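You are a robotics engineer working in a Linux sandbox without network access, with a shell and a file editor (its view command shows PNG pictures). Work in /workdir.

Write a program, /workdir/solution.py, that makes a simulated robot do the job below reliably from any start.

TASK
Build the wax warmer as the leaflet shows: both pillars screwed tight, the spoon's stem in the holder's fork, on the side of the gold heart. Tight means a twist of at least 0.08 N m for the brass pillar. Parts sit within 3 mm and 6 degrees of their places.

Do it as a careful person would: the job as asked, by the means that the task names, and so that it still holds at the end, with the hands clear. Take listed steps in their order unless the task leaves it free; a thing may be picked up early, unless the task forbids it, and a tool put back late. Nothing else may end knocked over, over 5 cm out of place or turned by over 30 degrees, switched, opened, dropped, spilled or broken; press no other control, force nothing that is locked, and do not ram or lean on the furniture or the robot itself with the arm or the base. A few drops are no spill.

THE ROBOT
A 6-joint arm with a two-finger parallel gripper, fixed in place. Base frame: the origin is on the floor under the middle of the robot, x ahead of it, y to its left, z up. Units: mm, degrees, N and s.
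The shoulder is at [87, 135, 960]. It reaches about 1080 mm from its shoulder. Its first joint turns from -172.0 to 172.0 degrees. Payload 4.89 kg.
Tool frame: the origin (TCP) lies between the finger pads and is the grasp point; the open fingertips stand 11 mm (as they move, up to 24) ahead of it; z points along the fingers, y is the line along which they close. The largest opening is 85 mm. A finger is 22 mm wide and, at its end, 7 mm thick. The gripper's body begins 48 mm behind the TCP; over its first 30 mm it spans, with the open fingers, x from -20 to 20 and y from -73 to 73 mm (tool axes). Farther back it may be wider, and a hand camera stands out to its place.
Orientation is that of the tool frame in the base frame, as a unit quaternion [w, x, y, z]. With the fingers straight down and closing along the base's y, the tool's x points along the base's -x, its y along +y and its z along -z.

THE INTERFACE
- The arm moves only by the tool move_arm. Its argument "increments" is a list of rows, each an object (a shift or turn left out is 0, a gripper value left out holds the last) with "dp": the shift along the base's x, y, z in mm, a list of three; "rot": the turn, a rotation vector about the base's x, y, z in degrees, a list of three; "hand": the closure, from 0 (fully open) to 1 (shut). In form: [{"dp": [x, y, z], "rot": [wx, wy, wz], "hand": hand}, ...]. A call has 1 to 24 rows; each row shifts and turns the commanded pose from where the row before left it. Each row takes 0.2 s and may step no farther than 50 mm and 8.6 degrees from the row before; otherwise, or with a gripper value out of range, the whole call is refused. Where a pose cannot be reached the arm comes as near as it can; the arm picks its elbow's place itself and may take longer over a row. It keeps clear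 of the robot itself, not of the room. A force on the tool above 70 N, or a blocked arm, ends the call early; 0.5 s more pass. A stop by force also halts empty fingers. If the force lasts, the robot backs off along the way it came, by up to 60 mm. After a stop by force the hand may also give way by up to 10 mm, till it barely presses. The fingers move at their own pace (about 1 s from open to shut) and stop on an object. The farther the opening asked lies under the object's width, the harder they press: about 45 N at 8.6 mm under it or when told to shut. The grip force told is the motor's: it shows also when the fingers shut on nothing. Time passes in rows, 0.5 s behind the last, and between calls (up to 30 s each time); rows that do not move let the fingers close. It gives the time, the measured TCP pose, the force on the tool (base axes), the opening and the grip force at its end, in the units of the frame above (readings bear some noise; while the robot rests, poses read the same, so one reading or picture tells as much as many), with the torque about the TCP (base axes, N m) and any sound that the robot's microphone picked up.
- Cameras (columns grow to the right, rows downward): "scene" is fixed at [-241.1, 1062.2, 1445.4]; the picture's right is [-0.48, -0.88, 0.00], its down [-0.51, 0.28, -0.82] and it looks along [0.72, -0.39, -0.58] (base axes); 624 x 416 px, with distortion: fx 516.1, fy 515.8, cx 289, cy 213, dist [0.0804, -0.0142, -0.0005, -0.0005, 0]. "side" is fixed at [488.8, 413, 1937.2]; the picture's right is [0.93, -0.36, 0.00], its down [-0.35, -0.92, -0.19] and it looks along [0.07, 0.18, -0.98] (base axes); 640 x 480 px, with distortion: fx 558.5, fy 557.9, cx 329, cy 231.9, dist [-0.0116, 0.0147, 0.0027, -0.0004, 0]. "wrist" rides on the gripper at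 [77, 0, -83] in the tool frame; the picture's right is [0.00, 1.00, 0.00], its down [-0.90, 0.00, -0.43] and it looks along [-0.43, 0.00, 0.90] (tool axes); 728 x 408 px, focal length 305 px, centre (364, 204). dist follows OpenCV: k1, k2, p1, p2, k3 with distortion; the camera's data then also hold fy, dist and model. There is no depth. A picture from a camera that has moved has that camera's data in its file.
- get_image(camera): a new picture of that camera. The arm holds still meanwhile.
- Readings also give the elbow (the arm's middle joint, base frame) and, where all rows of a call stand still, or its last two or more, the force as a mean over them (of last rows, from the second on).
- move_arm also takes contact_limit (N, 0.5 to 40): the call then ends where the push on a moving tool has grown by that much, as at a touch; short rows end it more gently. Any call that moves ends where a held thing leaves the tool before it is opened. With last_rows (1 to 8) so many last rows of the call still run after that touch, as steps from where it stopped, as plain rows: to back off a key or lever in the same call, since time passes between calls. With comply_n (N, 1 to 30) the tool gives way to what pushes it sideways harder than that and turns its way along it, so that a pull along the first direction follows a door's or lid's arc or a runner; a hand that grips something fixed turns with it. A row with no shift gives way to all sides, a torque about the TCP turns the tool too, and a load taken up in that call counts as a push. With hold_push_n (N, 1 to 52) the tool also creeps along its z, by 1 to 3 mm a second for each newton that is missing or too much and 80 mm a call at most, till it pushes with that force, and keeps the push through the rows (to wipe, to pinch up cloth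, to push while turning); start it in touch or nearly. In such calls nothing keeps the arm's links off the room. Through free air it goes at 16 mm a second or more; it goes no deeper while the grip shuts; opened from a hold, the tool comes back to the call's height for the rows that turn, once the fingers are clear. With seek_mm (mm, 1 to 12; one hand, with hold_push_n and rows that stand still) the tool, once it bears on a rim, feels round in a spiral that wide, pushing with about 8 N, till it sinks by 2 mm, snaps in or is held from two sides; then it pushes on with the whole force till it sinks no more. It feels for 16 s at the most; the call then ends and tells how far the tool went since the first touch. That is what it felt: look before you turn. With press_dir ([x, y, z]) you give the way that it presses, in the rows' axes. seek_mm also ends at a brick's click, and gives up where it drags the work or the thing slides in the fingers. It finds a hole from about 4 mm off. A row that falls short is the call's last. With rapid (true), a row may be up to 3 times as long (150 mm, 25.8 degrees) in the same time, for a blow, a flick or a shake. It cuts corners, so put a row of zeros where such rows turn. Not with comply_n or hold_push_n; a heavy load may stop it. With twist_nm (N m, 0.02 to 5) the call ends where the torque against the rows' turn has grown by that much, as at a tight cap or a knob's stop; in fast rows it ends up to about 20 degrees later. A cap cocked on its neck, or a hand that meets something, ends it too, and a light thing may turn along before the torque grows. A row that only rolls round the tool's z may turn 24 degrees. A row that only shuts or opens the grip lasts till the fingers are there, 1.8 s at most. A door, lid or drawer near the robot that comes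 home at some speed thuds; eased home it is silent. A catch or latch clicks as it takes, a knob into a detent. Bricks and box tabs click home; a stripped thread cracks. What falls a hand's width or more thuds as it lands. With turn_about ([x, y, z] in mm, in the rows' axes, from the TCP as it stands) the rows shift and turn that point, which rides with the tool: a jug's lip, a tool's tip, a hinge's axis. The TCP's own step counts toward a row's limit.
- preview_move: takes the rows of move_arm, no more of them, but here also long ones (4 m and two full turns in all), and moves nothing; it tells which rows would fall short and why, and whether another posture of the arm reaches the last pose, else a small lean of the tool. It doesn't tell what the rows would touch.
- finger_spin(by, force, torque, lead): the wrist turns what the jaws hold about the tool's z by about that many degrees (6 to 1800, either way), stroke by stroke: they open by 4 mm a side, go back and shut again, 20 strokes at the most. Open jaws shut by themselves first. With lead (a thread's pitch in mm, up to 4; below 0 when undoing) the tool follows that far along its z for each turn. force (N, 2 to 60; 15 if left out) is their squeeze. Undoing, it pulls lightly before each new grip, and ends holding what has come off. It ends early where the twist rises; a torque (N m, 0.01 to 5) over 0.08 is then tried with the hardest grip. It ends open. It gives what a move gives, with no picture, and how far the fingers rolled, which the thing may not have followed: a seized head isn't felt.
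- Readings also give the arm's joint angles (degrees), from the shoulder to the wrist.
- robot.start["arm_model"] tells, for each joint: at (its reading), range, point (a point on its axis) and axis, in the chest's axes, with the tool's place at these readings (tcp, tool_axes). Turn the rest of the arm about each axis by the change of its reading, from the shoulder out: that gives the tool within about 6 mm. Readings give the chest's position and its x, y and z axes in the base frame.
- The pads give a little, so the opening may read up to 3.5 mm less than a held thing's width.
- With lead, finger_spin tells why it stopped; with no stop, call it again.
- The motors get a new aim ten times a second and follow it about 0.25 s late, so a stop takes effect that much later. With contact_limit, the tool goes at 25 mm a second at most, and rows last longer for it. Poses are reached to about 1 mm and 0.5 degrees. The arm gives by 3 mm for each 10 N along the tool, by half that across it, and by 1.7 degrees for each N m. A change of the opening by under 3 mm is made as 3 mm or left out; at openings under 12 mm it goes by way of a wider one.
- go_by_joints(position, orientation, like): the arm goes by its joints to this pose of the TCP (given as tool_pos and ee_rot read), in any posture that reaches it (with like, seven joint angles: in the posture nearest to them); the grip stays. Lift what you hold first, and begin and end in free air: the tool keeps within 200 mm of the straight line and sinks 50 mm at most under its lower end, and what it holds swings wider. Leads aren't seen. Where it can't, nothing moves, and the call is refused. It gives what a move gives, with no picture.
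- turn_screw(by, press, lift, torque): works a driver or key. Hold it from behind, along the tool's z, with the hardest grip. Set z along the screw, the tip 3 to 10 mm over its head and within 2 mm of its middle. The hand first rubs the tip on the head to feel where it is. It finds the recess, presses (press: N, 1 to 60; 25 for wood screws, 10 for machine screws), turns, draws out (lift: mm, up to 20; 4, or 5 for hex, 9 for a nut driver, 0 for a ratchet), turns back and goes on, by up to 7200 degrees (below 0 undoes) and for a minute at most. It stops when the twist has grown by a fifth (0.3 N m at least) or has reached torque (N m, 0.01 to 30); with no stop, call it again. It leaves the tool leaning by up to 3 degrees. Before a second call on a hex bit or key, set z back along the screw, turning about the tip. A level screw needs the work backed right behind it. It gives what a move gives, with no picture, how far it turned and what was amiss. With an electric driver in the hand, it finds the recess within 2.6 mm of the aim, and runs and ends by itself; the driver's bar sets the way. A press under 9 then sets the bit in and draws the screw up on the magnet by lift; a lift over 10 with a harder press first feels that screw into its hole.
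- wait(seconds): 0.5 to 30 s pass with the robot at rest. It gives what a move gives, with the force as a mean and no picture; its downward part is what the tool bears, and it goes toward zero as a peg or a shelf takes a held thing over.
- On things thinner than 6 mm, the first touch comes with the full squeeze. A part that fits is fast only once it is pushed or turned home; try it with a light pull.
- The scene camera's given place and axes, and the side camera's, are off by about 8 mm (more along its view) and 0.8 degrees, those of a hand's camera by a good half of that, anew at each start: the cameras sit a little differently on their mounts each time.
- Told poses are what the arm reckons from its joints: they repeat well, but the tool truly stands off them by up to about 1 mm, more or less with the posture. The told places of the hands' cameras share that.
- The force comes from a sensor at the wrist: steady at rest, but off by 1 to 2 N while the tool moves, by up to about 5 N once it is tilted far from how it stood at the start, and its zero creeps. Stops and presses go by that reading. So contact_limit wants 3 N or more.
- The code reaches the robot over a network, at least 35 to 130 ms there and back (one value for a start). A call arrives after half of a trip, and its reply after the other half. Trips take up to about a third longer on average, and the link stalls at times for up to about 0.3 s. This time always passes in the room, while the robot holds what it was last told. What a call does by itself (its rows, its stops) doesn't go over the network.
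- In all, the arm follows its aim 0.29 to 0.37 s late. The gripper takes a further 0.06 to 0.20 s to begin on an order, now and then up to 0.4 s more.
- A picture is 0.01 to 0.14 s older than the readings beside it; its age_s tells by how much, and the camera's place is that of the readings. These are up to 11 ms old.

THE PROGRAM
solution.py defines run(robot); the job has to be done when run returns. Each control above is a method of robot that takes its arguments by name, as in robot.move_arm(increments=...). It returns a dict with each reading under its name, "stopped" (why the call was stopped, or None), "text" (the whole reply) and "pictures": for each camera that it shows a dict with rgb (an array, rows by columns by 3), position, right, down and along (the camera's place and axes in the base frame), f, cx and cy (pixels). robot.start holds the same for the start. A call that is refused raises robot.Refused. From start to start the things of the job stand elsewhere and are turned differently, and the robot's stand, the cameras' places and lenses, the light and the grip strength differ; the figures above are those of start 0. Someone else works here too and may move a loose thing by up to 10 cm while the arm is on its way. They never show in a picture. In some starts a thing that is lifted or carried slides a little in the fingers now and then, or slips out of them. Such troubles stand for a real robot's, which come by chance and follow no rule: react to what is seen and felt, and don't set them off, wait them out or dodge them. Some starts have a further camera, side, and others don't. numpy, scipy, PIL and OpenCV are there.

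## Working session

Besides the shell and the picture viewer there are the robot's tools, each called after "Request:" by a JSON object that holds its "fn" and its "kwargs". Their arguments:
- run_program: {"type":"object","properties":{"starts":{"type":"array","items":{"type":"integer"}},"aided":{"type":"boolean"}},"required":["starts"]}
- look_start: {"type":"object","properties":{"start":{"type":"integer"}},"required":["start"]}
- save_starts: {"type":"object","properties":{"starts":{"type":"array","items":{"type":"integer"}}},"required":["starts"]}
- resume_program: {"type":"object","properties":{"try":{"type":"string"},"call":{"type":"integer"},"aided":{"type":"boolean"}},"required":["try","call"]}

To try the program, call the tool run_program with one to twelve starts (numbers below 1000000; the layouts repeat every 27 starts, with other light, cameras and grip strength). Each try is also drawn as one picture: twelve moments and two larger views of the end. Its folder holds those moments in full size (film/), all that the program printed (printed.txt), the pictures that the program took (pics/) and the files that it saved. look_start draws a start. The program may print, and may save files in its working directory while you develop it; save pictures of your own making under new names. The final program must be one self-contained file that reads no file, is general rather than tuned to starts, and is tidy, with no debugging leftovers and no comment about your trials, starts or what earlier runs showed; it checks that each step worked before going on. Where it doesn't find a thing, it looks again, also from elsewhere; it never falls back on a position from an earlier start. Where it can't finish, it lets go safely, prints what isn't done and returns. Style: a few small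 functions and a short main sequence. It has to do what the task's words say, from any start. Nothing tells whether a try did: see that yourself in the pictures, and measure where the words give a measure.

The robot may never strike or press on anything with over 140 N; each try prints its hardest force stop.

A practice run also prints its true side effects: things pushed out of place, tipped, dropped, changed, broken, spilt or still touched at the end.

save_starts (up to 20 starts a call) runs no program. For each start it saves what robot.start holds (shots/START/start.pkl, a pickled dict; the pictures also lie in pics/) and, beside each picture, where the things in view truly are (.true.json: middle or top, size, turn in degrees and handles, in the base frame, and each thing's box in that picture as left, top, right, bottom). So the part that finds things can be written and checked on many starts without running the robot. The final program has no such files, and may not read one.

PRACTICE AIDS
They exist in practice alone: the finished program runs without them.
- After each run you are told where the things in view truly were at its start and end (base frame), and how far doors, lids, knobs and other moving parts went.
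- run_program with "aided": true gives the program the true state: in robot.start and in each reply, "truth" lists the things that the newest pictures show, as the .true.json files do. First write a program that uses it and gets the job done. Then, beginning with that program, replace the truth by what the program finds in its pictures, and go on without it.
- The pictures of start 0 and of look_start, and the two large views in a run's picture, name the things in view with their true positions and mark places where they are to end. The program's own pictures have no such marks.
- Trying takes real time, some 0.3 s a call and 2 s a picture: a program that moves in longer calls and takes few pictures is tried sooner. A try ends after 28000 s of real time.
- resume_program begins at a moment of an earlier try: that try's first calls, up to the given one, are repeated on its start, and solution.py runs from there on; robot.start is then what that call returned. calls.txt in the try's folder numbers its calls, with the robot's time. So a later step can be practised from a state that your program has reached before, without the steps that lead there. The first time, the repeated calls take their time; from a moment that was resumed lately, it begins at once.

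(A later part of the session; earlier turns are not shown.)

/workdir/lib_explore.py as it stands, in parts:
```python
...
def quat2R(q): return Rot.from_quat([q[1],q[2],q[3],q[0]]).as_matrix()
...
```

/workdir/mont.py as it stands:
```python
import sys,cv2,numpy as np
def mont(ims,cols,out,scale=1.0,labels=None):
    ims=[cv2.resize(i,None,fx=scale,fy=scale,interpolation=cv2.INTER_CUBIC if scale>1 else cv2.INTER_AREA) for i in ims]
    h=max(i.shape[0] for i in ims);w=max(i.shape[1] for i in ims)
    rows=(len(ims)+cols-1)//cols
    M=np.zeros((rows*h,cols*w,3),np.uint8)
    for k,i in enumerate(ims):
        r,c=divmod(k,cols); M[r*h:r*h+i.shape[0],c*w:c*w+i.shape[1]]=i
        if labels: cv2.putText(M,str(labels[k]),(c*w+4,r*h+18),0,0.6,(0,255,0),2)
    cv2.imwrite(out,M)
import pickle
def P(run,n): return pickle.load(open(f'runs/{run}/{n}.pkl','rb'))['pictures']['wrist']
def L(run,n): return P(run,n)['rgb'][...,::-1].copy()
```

View /workdir/v/a.png

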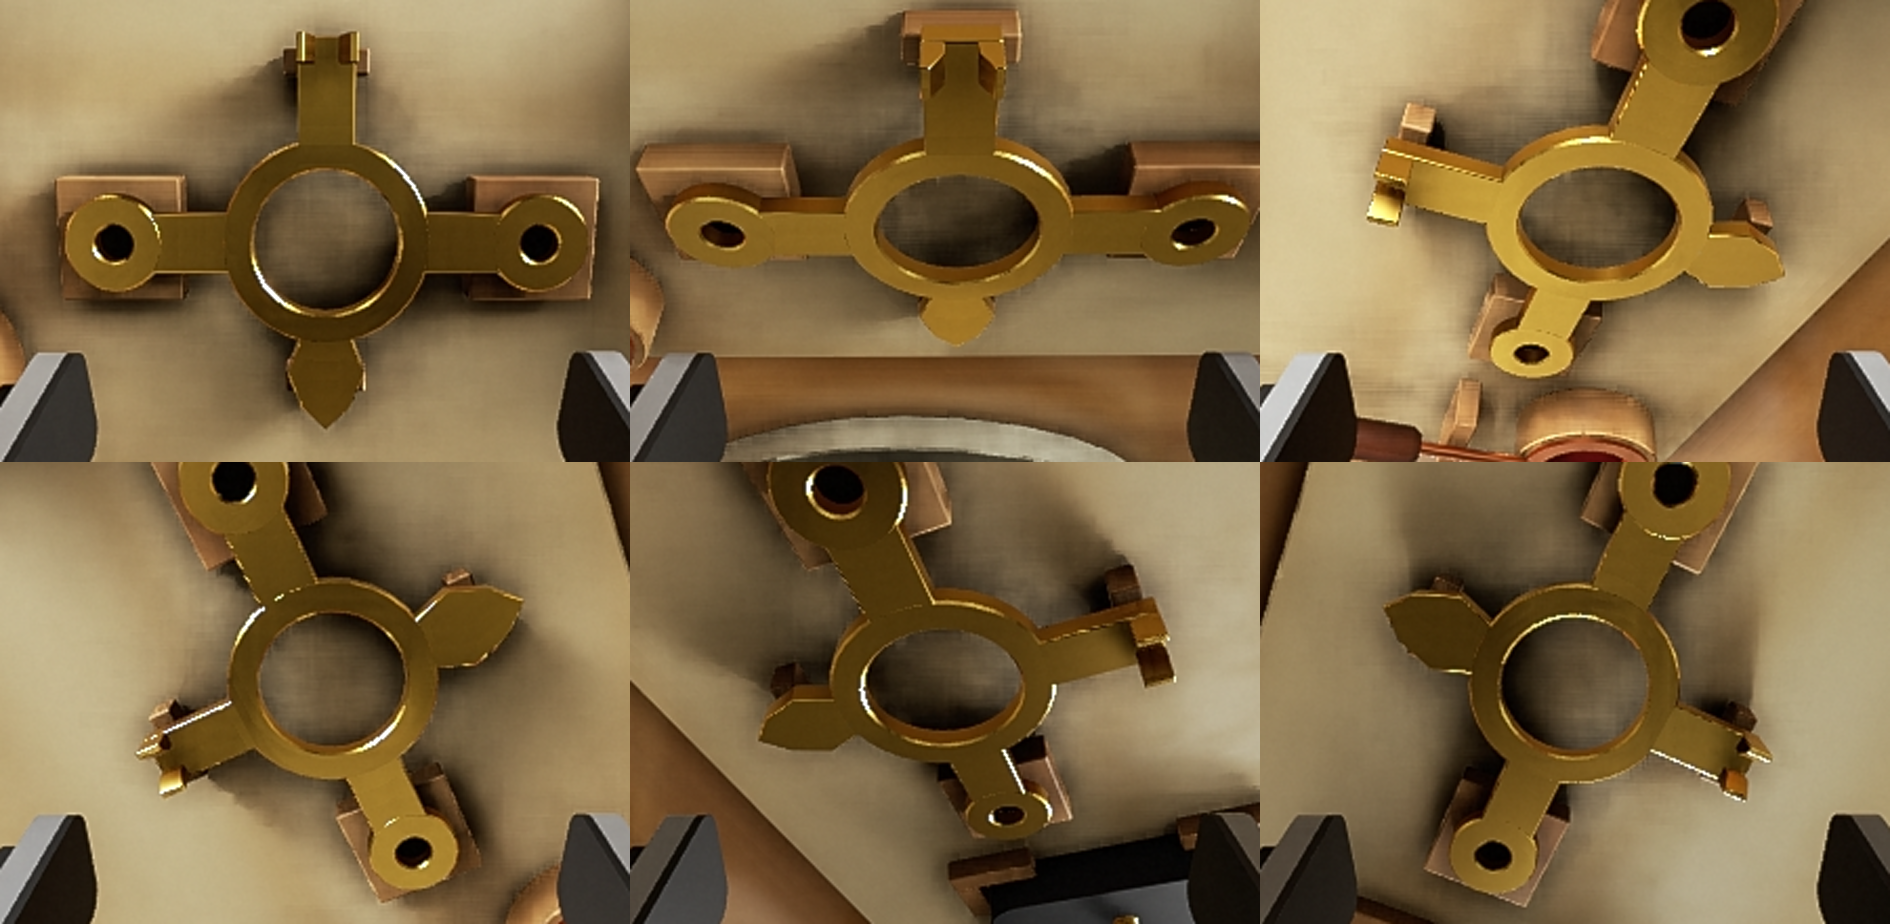

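View /workdir/v/b.png

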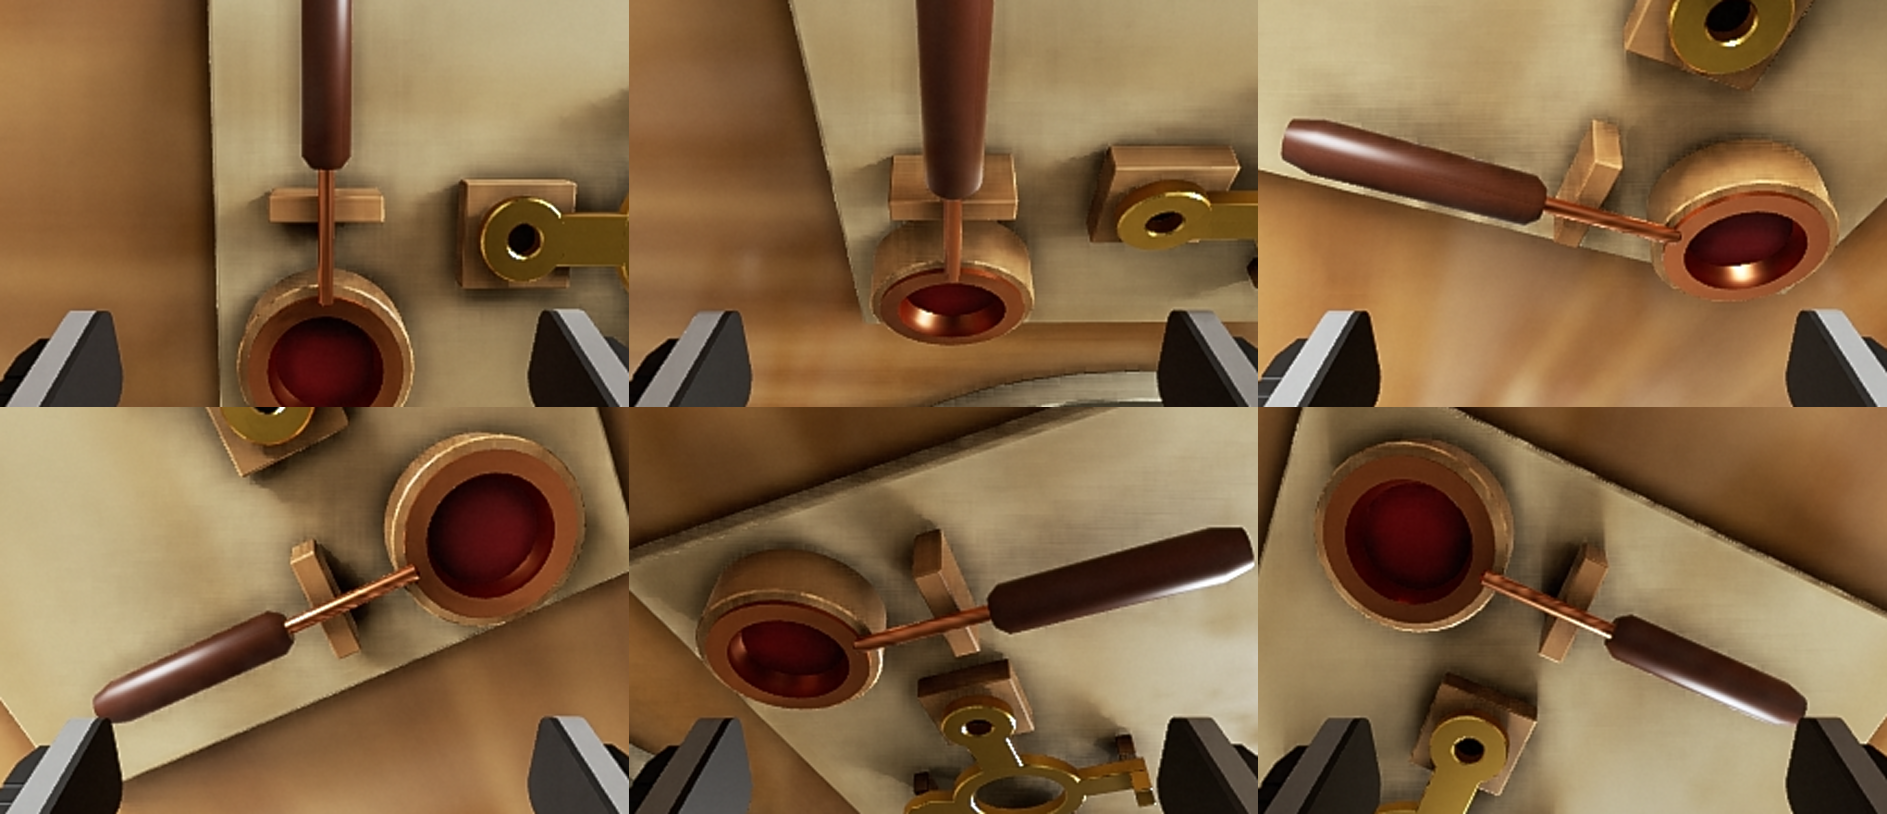

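View /workdir/v/c.png

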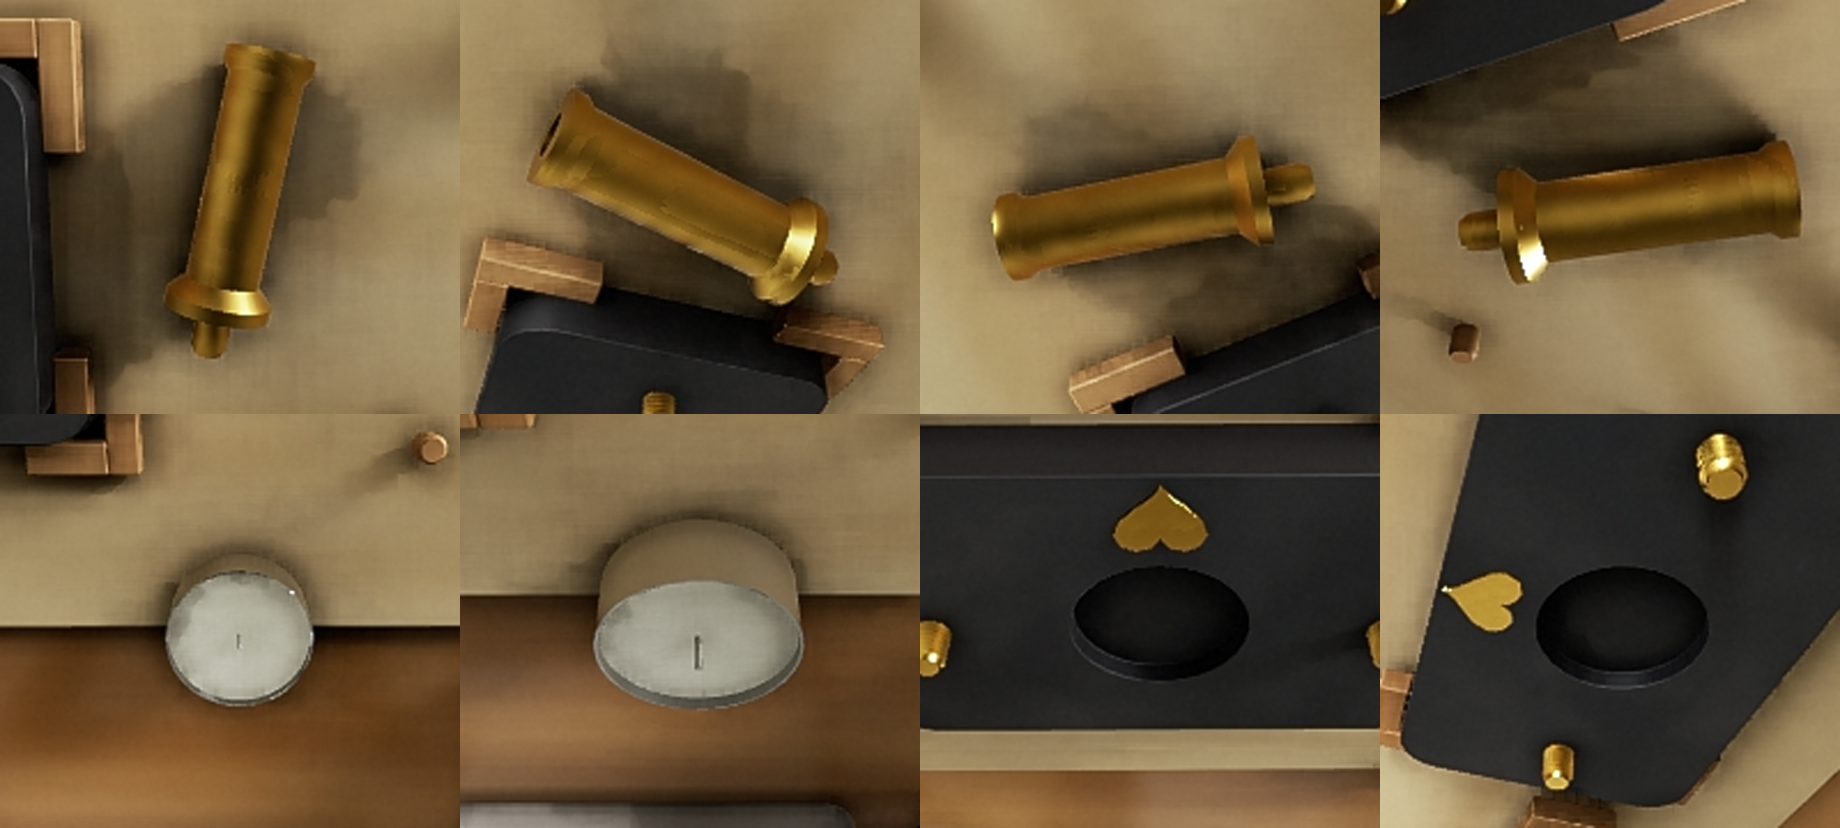

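```bash
cd /workdir; python3 -c "
from mont import *
from lib_explore import *
np.set_printoptions(precision=3,suppress=True,linewidth=150)
ims=[]
for i in range(40):
    s=pickle.load(open(f'shots/{i}/start.pkl','rb')); w=s['pictures']['wrist']; R=quat2R(s['ee_rot'])
    if i<14: print(i,R.T@(w['position']-s['tool_pos']),R.T@w['along'],R.T@w['right'],w['f'],w['cx'],w['cy'],w.get('dist'),w['rgb'].shape,s['pictures']['scene']['rgb'].shape,s['pictures']['scene']['f'],s['arm_model']['point'][1])
    ims.append(w['rgb'][...,::-1])
mont(ims[:12],3,'v/a.png',0.85,list(range(12)))
r='004_start2'
mont([L(r,f'hand{k}')[200:408,150:600] for k in (0,2,4,5,6,7,8,9,10)],3,'v/b.png',1.4)
"
```

```text
0 [ 76.432  -0.2   -83.953] [-0.43   0.001  0.903] [ 0.001  1.    -0.   ] 304.9 364.0 204.0 None (408, 728, 3) (416, 624, 3) 516.1 [87.4, 135.2, 0.0]
1 [ 76.3   0.  -83.7] [-0.431 -0.002  0.902] [-0.001  1.     0.002] 304.9 364.0 204.0 None (408, 728, 3) (416, 624, 3) 482.6 [99.7, 132.2, 0.0]
2 [ 77.4  -0.8 -83.9] [-0.431 -0.     0.902] [-0.  1.  0.] 304.9 364.0 204.0 None (408, 728, 3) (416, 624, 3) 575.5 [-6.5, 120.9, 0.0]
3 [ 76.268   0.4   -83.948] [-0.433  0.001  0.902] [-0.001  1.    -0.001] 304.9 364.0 204.0 None (408, 728, 3) (416, 624, 3) 503.2 [-72.8, 37.5, 0.0]
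4 [ 76.467   0.553 -83.747] [-0.432 -0.001  0.902] [-0.002  1.     0.   ] 304.9 364.0 204.0 None (408, 728, 3) (416, 624, 3) 575.5 [6.7, 127.3, 0.0]
5 [ 76.201  -0.248 -84.   ] [-0.43  -0.002  0.903] [-0.001  1.     0.002] 304.9 364.0 204.0 None (408, 728, 3) (416, 624, 3) 520.1 [28.0, 134.2, 0.0]
6 [ 76.9  -0.7 -83.9] [-0.43  -0.     0.903] [0. 1. 0.] 304.9 364.0 204.0 None (408, 728, 3) (416, 624, 3) 497.9 [67.5, 137.8, 0.0]
7 [ 77.7  -0.2 -83.7] [-0.431 -0.001  0.902] [-0.001  1.     0.001] 304.9 364.0 204.0 None (408, 728, 3) (416, 624, 3) 575.5 [-56.4, 74.2, 0.0]
8 [ 76.499   0.453 -84.1  ] [-0.43  -0.001  0.903] [-0.002  1.     0.001] 304.9 364.0 204.0 None (408, 728, 3) (416, 624, 3) 561.6 [6.6, 127.2, 0.0]
9 [ 77.4  -0.6 -84. ] [-0.431  0.     0.902] [0.001 1.    0.001] 304.9 364.0 204.0 None (408, 728, 3) (416, 624, 3) 575.5 [59.5, 138.0, 0.0]
10 [ 76.632  -0.286 -83.954] [-0.43  -0.002  0.903] [-0.     1.     0.002] 304.9 364.0 204.0 None (408, 728, 3) (416, 624, 3) 460.0 [46.8, 137.4, 0.0]
11 [ 77.301  -0.445 -84.4  ] [-0.43  -0.001  0.903] [-0.001  1.     0.   ] 304.9 364.0 204.0 None (408, 728, 3) (416, 624, 3) 520.9 [61.5, 138.0, 0.0]
12 [ 77.1  -0.2 -83.4] [-0.431 -0.002  0.902] [-0.001  1.     0.002] 304.9 364.0 204.0 None (408, 728, 3) (416, 624, 3) 500.7 [-73.4, 35.4, 0.0]
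13 [ 77.2  -0.7 -83.9] [-0.429 -0.001  0.903] [-0.001  1.     0.001] 304.9 364.0 204.0 None (408, 728, 3) (416, 624, 3) 575.5 [-50.8, 82.2, 0.0]
```

View /workdir/v/a.png

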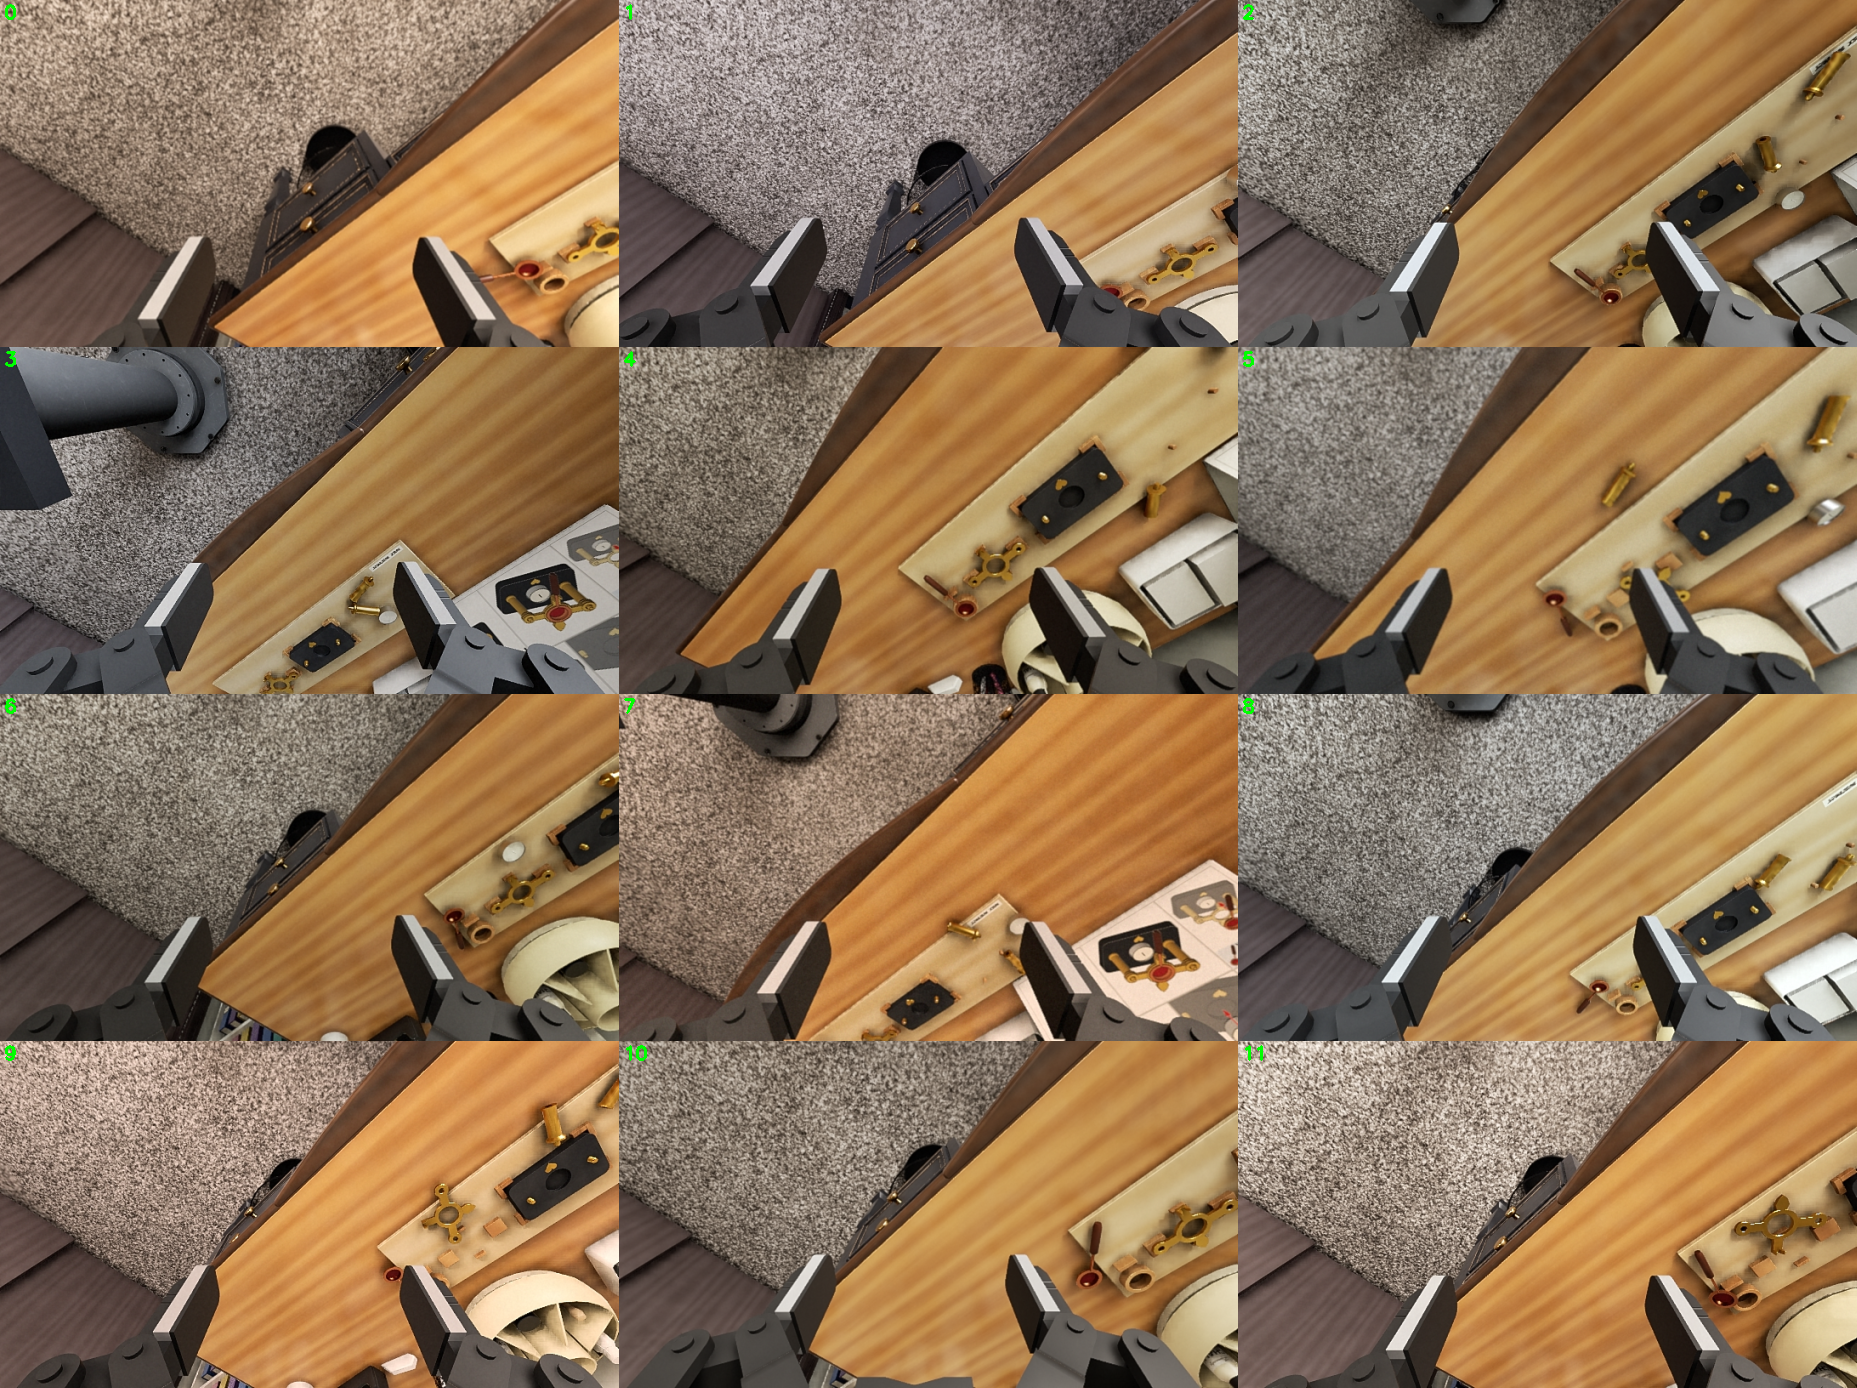

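View /workdir/v/b.png

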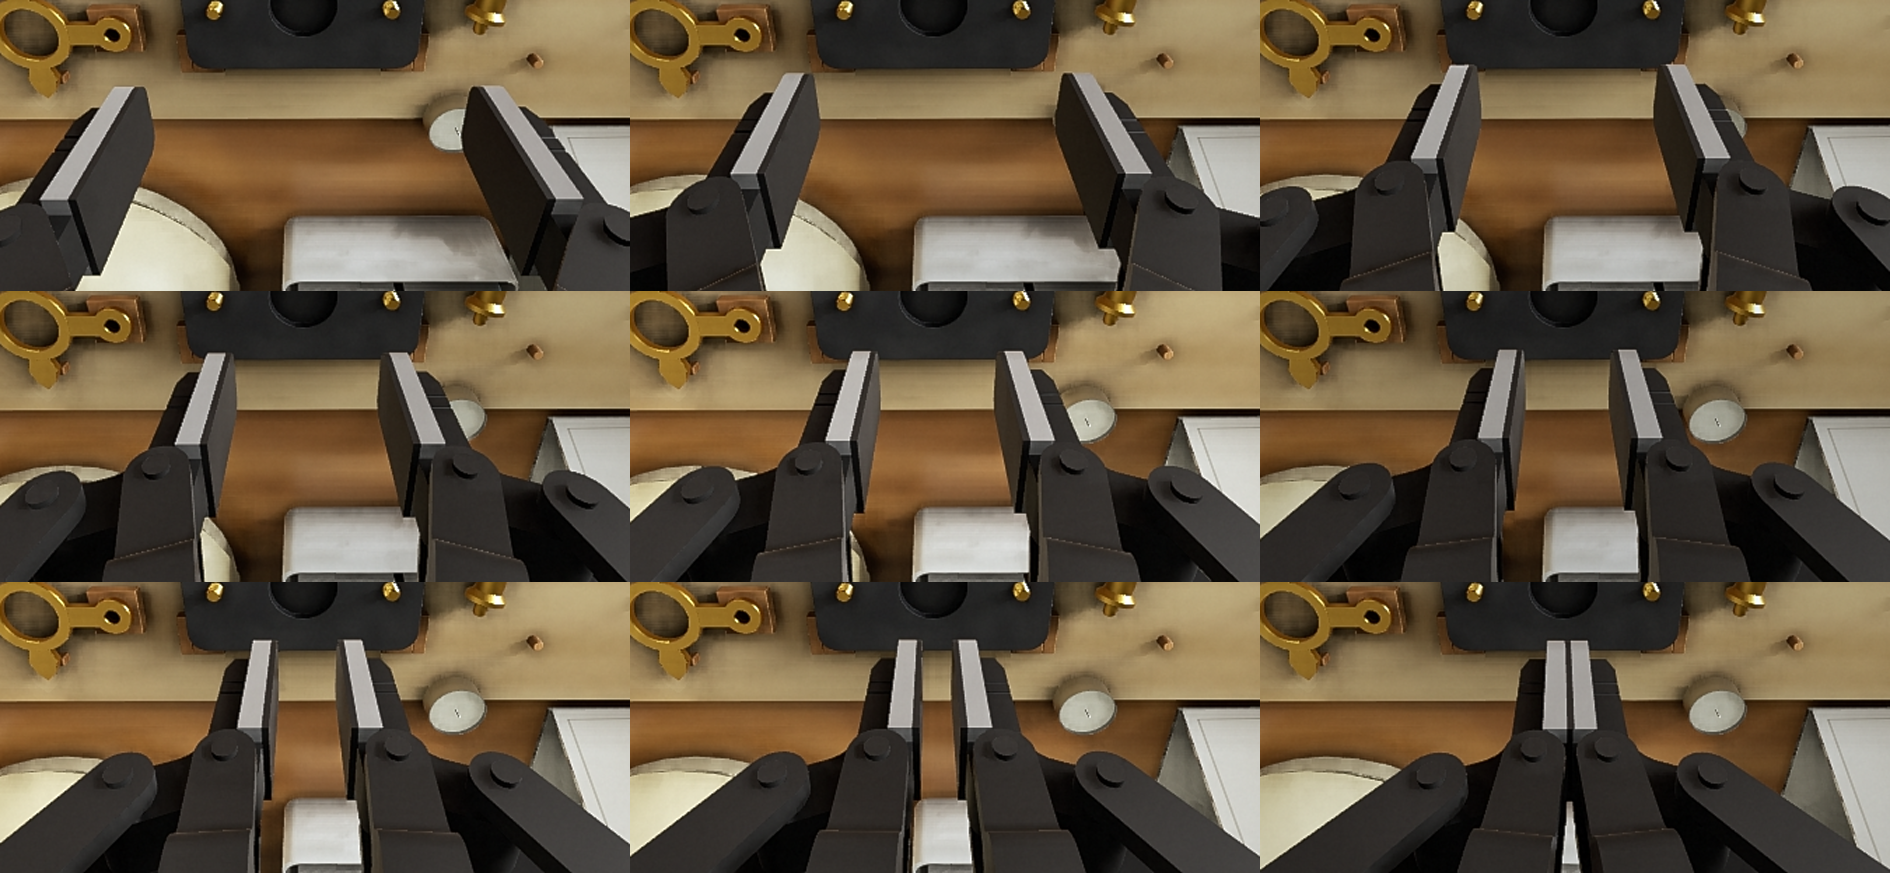

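```bash
cd /workdir; cat > geo.py <<'E'
"""offline: measure dimensions by edge fitting"""
import numpy as np, cv2, pickle
from scipy.optimize import least_squares
from scipy.spatial.transform import Rotation as Rot
from scipy.ndimage import map_coordinates, gaussian_filter1d
from lib_explore import *
np.set_printoptions(precision=2,suppress=True,linewidth=160)
def load(run,n):
    o=pickle.load(open(f'runs/{run}/{n}.pkl','rb')); w=o['pictures']['wrist']
    R=np.c_[w['right'],w['down'],w['along']]; R=Rot.from_matrix(R).as_matrix()
    return dict(R=R,p=np.array(w['position']),f=w['f'],c=np.array([w['cx'],w['cy']]),im=w['rgb'].astype(np.float32),o=o)
def cam(v,he): return v['R']@Rot.from_rotvec(he[3:],degrees=True).as_matrix(), v['p']+v['R']@he[:3]
def proj(v,he,X):
    R,p=cam(v,he); c=(X-p)@R; return c[...,:2]/c[...,2:]*v['f']+v['c']
def place(q,X): return X@Rot.from_rotvec(q[3:],degrees=True).as_matrix().T+q[:3]
def circ(r,z,x=0,y=0,n=32):
    a=np.arange(n)*2*np.pi/n; return np.c_[x+r*np.cos(a),y+r*np.sin(a),np.full(n,z)]
def lathe(prof,x=0,y=0): return [np.r_[circ(*a,x,y),circ(*b,x,y)] for a,b in zip(prof,prof[1:])]
def prism(P,z0,z1): P=np.array(P,float); return np.r_[np.c_[P,np.full(len(P),z0)],np.c_[P,np.full(len(P),z1)]]
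def box(x0,x1,y0,y1,z0,z1): return prism([(x0,y0),(x1,y0),(x1,y1),(x0,y1)],z0,z1)
def tube(r0,r1,z0,z1,x=0,y=0,n=24):
    a=circ(r0,0,x,y,n)[:,:2];b=circ(r1,0,x,y,n)[:,:2]
    return [prism([a[i],b[i],b[(i+1)%n],a[(i+1)%n]],z0,z1) for i in range(n)]
def outline(v,he,pieces,step=3):
    uv=[proj(v,he,p) for p in pieces]; off=np.cumsum([0]+[len(p) for p in pieces]); U=np.concatenate(uv)
    S=4; m=np.zeros((408*S,728*S),np.uint8); I=[];J=[];T=[]
    for k,u in enumerate(uv):
        h=cv2.convexHull(u.astype(np.float32),returnPoints=False)[:,0]
        cv2.fillConvexPoly(m,np.round(u[h]*S*16).astype(np.int32),1,shift=4)
        for i,j in zip(h,np.roll(h,-1)):
            n=max(1,int(round(np.linalg.norm(u[i]-u[j])/step)))
            for t in (np.arange(n)+.5)/n: I.append(i+off[k]);J.append(j+off[k]);T.append(t)
    I,J,T=map(np.array,(I,J,T)); P=U[I]+(U[J]-U[I])*T[:,None]; d=U[J]-U[I]; d/=np.linalg.norm(d,axis=1)[:,None]+1e-9
    N=np.c_[d[:,1],-d[:,0]]
    ok=(P[:,0]>8)&(P[:,0]<720)&(P[:,1]>8)&(P[:,1]<400)
    fing=np.zeros((408,728),np.uint8)
    cv2.fillPoly(fing,[np.array([(225,255),(268,255),(268,310),(215,408),(0,408),(0,365),(130,340)]),np.array([(475,255),(520,255),(610,340),(728,365),(728,408),(530,408),(475,310)])],1)
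    for s in (0.7,2):
        Q=np.clip(np.round((P+s*N)*S).astype(int),0,[728*S-1,408*S-1]); ok&=m[Q[:,1],Q[:,0]]==0
    ok&=fing[Q[:,1]//S,Q[:,0]//S]==0
    return I[ok],J[ok],T[ok],P[ok],N[ok]
def feat(im,kind):
    r,g,b=im[...,0],im[...,1],im[...,2]
    if kind=='dark': return -np.minimum(r,110)
    if kind=='bright': return np.minimum(r,130)
    if kind=='brass': return (g-b)/(g+b+30)*150
    if kind=='red': return (r-g)/(r+g+30)*150
    if kind=='white': return b
    if kind=='any': return None
def search(v,kind,P,N,w):
    s=np.arange(-w-2,w+2.01,.25); Q=P[:,None]+s[None,:,None]*N[:,None]
    F=feat(v['im'],kind)
    if F is None:
        g=np.sqrt(sum(gaussian_filter1d(map_coordinates(v['im'][...,c],[Q[...,1],Q[...,0]],order=1),3,axis=1,order=1)**2 for c in range(3)))*4
    else: g=-gaussian_filter1d(map_coordinates(F,[Q[...,1],Q[...,0]],order=1),3,axis=1,order=1)*4
    k=np.argmax(g*np.exp(-.5*(s/w)**2*.5),axis=1)
    return s[k],g[np.arange(len(k)),k]
def fit(views,model,dims,free,q,he,fit_he=False,ws=(10,8,6,4,3,2,2),qprior=None,shift=True):
    """model(dims)->list of (kind,pieces)"""
    dims=dict(dims); q=np.array(q,float); he=np.array(he,float); sh=np.zeros((len(views),3))
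    for w in ws:
        C=[]
        for a,v in enumerate(views):
            for g,(kind,pieces) in enumerate(model(dims)):
                I,J,T,P,N=outline(v,he,[place(q,p)+sh[a] for p in pieces])
                if len(I)==0: continue
                s,m=search(v,kind,P,N,w); k=m>(1.5 if kind=='any' else 3)
                C.append((a,g,I[k],J[k],T[k],(P+s[:,None]*N)[k],N[k]))
        q0=q.copy()
        def unpack(x):
            d=dict(dims); d.update(zip(free,x[12:12+len(free)])); return x[:6],x[6:12],d,x[12+len(free):].reshape(-1,3)
        x0=np.r_[q,he,[dims[k] for k in free],sh.ravel()]
        def res(x):
            q_,he_,d,s_=unpack(x); V=[place(q_,np.concatenate(p)) for _,p in model(d)]; r=[]
            for a,g,I,J,T,P,N in C:
                X=V[g][I]+(V[g][J]-V[g][I])*T[:,None]+s_[a]; r.append(((proj(views[a],he_,X)-P)*N).sum(1))
            r.append((he_-he)*(0.01 if fit_he else 100)); r.append((x-x0)*0.05); r.append(s_.ravel()*(1.0 if shift else 30))
            if qprior is not None: r.append(qprior(q_))
            return np.concatenate(r)
        sol=least_squares(res,x0,loss='soft_l1',f_scale=0.4,max_nfev=15); q,he,dims,sh=unpack(sol.x)
    print('q',q,'he',he,'med',np.median(np.abs(sol.fun)).round(2)); print({k:round(float(dims[k]),2) for k in free}); print('shifts',sh.round(2).tolist())
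    return q,he,dims,sh
def overlay(views,model,dims,q,he,sh,out,S=4,cols=3,pad=15):
    from mont import mont
    ims=[]
    for a,v in enumerate(views):
        im=cv2.resize(v['im'][...,::-1].astype(np.uint8),None,fx=S,fy=S,interpolation=cv2.INTER_CUBIC); A=[]
        for kind,pieces in model(dims):
            P=outline(v,he,[place(q,p)+sh[a] for p in pieces])[3]; A.append(P)
            for u in P: cv2.circle(im,tuple(np.round((u+.5)*S-.5).astype(int)),1,(255,255,0),-1)
        A=np.concatenate(A); lo=np.maximum((A.min(0)-pad)*S,0).astype(int); hi=((A.max(0)+pad)*S).astype(int)
        ims.append(im[lo[1]:hi[1],lo[0]:hi[0]])
    mont(ims,cols,out)
E
cat > g1.py <<'E'
from geo import *
r='004_start2'
V=[load(r,f'base{k}') for k in range(7)]
for v in V+[load(r,f'spoon{k}') for k in range(3)]:
    o=v['o'];R=quat2R(o['ee_rot']); print(R.T@(v['p']-o['tool_pos']),R.T@v['R'][:,2])
def base(d):
    c=np.concatenate([circ(d['cr'],0,sx*(d['a']-d['cr']),sy*(d['b']-d['cr']))[:,:2] for sx in(-1,1) for sy in(-1,1)])
    st=[p for s in(-1,1) for p in lathe([(d['sr'],0),(d['sr'],d['sh']-d['sc']),(d['sr2'],d['sh'])],s*d['sx'])]
    heart=[circ(d['hr'],0.3,s*d['hx'],d['hy']) for s in(-1,1)]
    heart=[np.r_[h,[[0,d['ht'],0.3]]] for h in heart]
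    return [('dark',[prism(c,-d['t'],0)]),('bright',st+heart),('any',[circ(d['rr'],0)])]
dims=dict(cr=10,a=70,b=42.5,t=16,sr=4,sr2=2.7,sh=10,sc=1.5,sx=50,hr=5,hx=4.5,hy=-27,ht=-41,rr=20)
q,he,dims,sh=fit(V,base,dims,[],[562,619,775,0,0,-45],np.zeros(6),True,shift=False)
q,he,dims,sh=fit(V,base,dims,[k for k in dims if k not in('a','b')],q,he,True,ws=(4,3,2,2),shift=False)
q,he,dims,sh=fit(V,base,dims,[k for k in dims if k not in('a',)],q,he,True,ws=(2,2))
overlay(V[:4],base,dims,q,he,sh,'v/a.png',S=3,cols=2)
E
time python3 g1.py
```

```text
Traceback (most recent call last):
  File "/workdir/g1.py", line 5, in <module>
    o=v['o'];R=quat2R(o['ee_rot']); print(R.T@(v['p']-o['tool_pos']),R.T@v['R'][:,2])
                      ~^^^^^^^^^^
KeyError: 'ee_rot'

real	0m0.636s
user	0m0.581s
sys	0m0.140s
```

View /workdir/v/a.png

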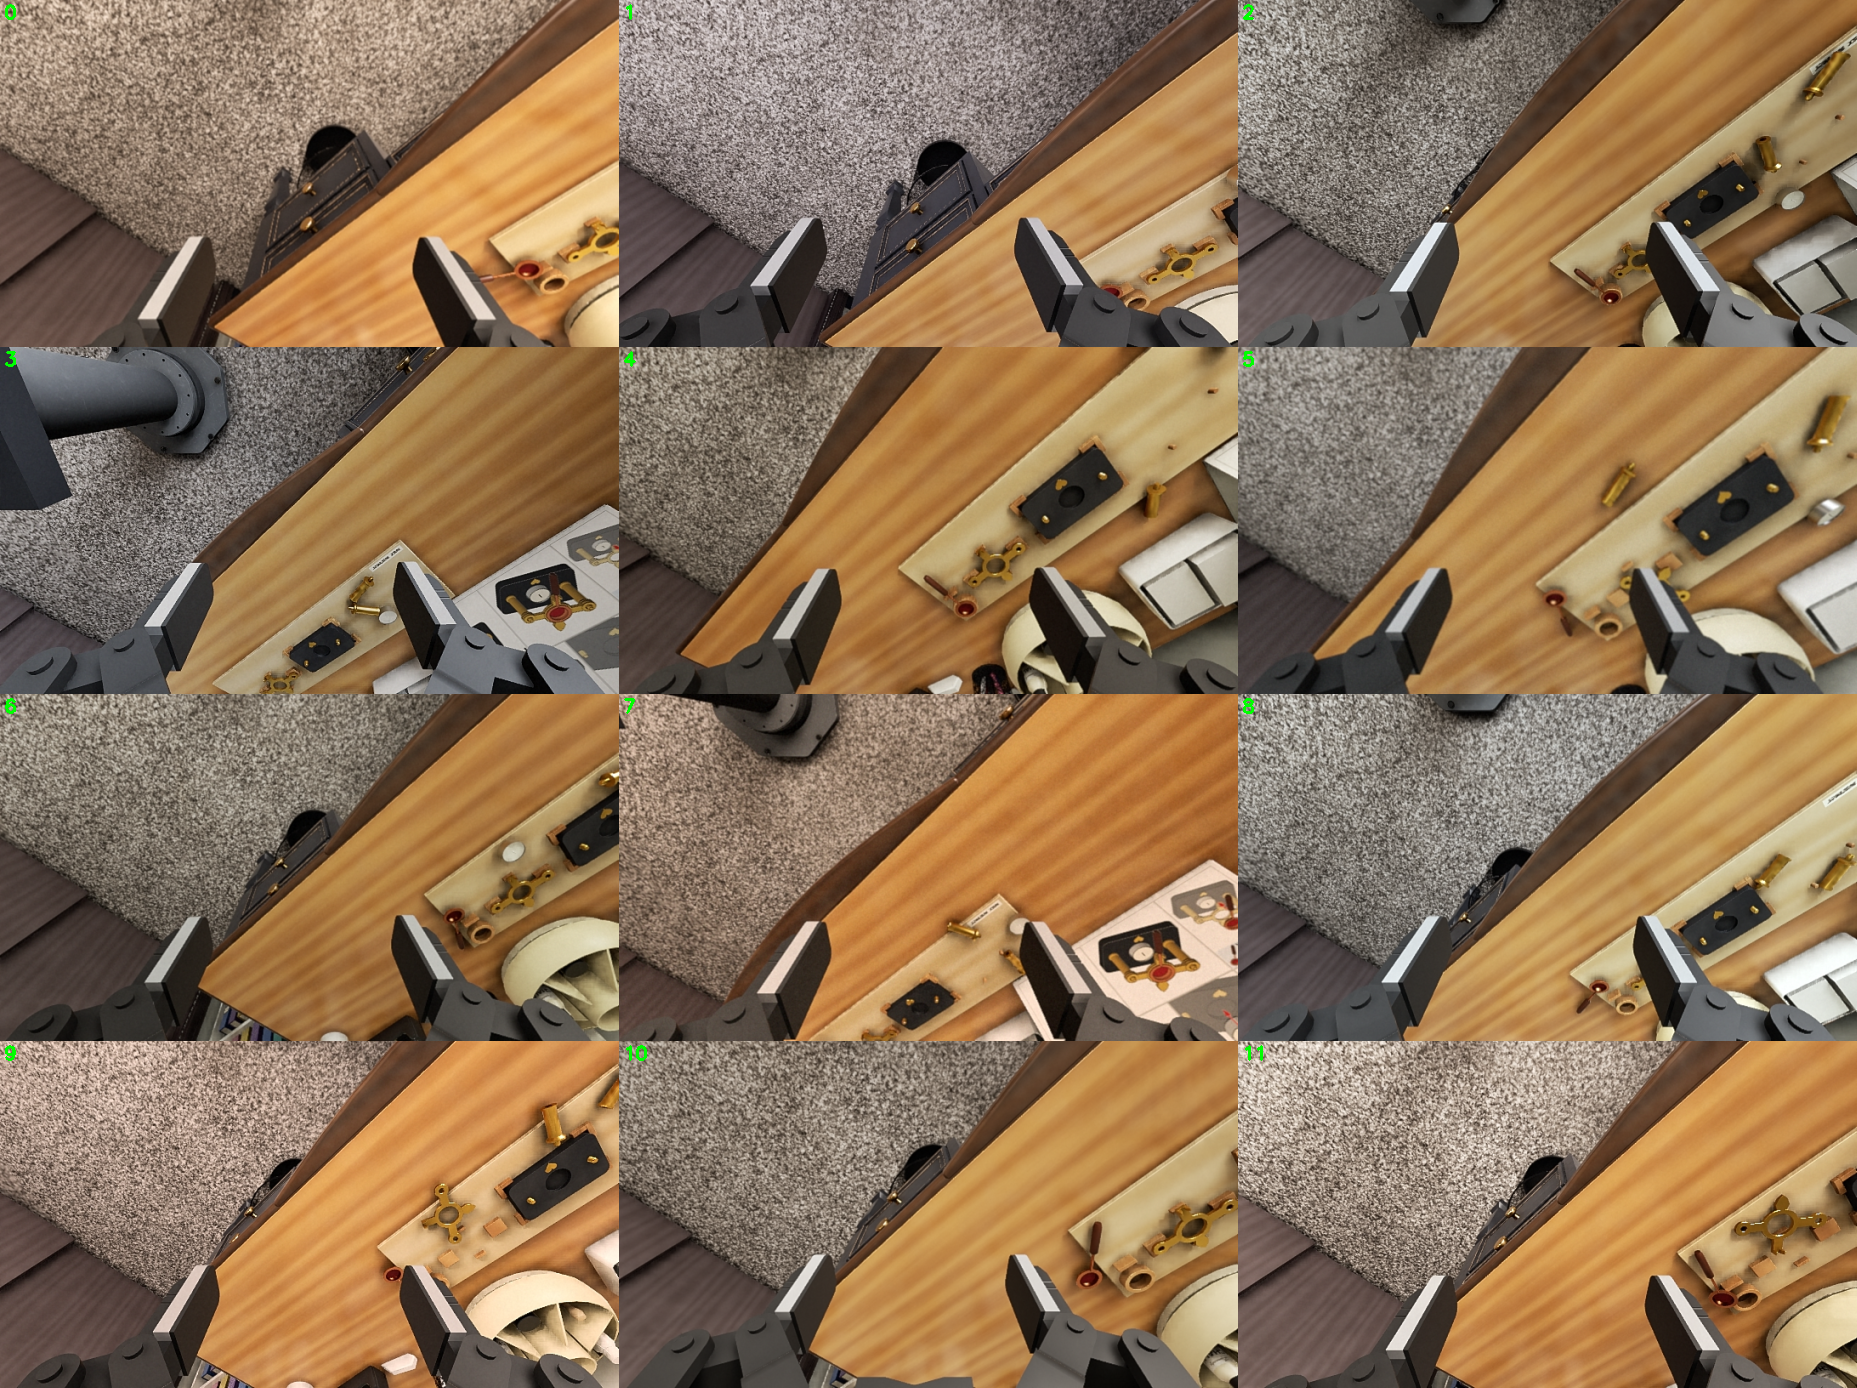

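```bash
cd /workdir; sed -i '/^for v in V+/,+1d' g1.py; time python3 g1.py
```

```text
q [561.89 618.32 776.12  -0.09  -0.23 -44.39] he [-2.91  0.12  1.63 -0.01  0.31 -0.39] med 0.48
{}
shifts [[0.0, 0.0, 0.0], [0.02, 0.0, -0.0], [-0.16, -0.04, -0.03], [0.06, -0.03, 0.01], [-0.02, 0.04, 0.0], [-0.24, -0.01, -0.08], [0.4, 0.22, 0.08]]
q [561.86 618.29 776.06  -0.1   -0.25 -44.38] he [-2.91 -0.25  1.66 -0.11  0.3  -0.4 ] med 0.27
{'cr': 12.0, 't': 15.97, 'sr': 4.06, 'sr2': 2.97, 'sh': 10.25, 'sc': 2.02, 'sx': 50.27, 'hr': 4.62, 'hx': 4.39, 'hy': -29.66, 'ht': -40.87, 'rr': 19.82}
shifts [[-0.0, 0.0, 0.0], [0.06, 0.0, -0.01], [-0.14, -0.02, -0.02], [0.05, -0.05, 0.02], [-0.03, 0.09, 0.0], [-0.19, -0.01, -0.02], [0.39, 0.3, 0.21]]
q [561.95 618.43 776.32  -0.09  -0.26 -44.25] he [-3.13 -0.21  1.34 -0.16  0.39 -0.51] med 0.29
{'cr': 11.94, 'b': 42.62, 't': 16.11, 'sr': 4.07, 'sr2': 2.83, 'sh': 10.39, 'sc': 2.27, 'sx': 50.33, 'hr': 4.64, 'hx': 4.38, 'hy': -29.75, 'ht': -40.98, 'rr': 19.85}
shifts [[-0.0, 0.06, -0.02], [0.07, 0.0, -0.12], [-0.14, -0.17, -0.17], [0.16, -0.27, 0.1], [-0.1, 0.14, 0.02], [-0.41, -0.01, -0.2], [0.47, 0.23, 0.8]]
real	0m4.747s
user	0m8.638s
sys	0m0.100s
```

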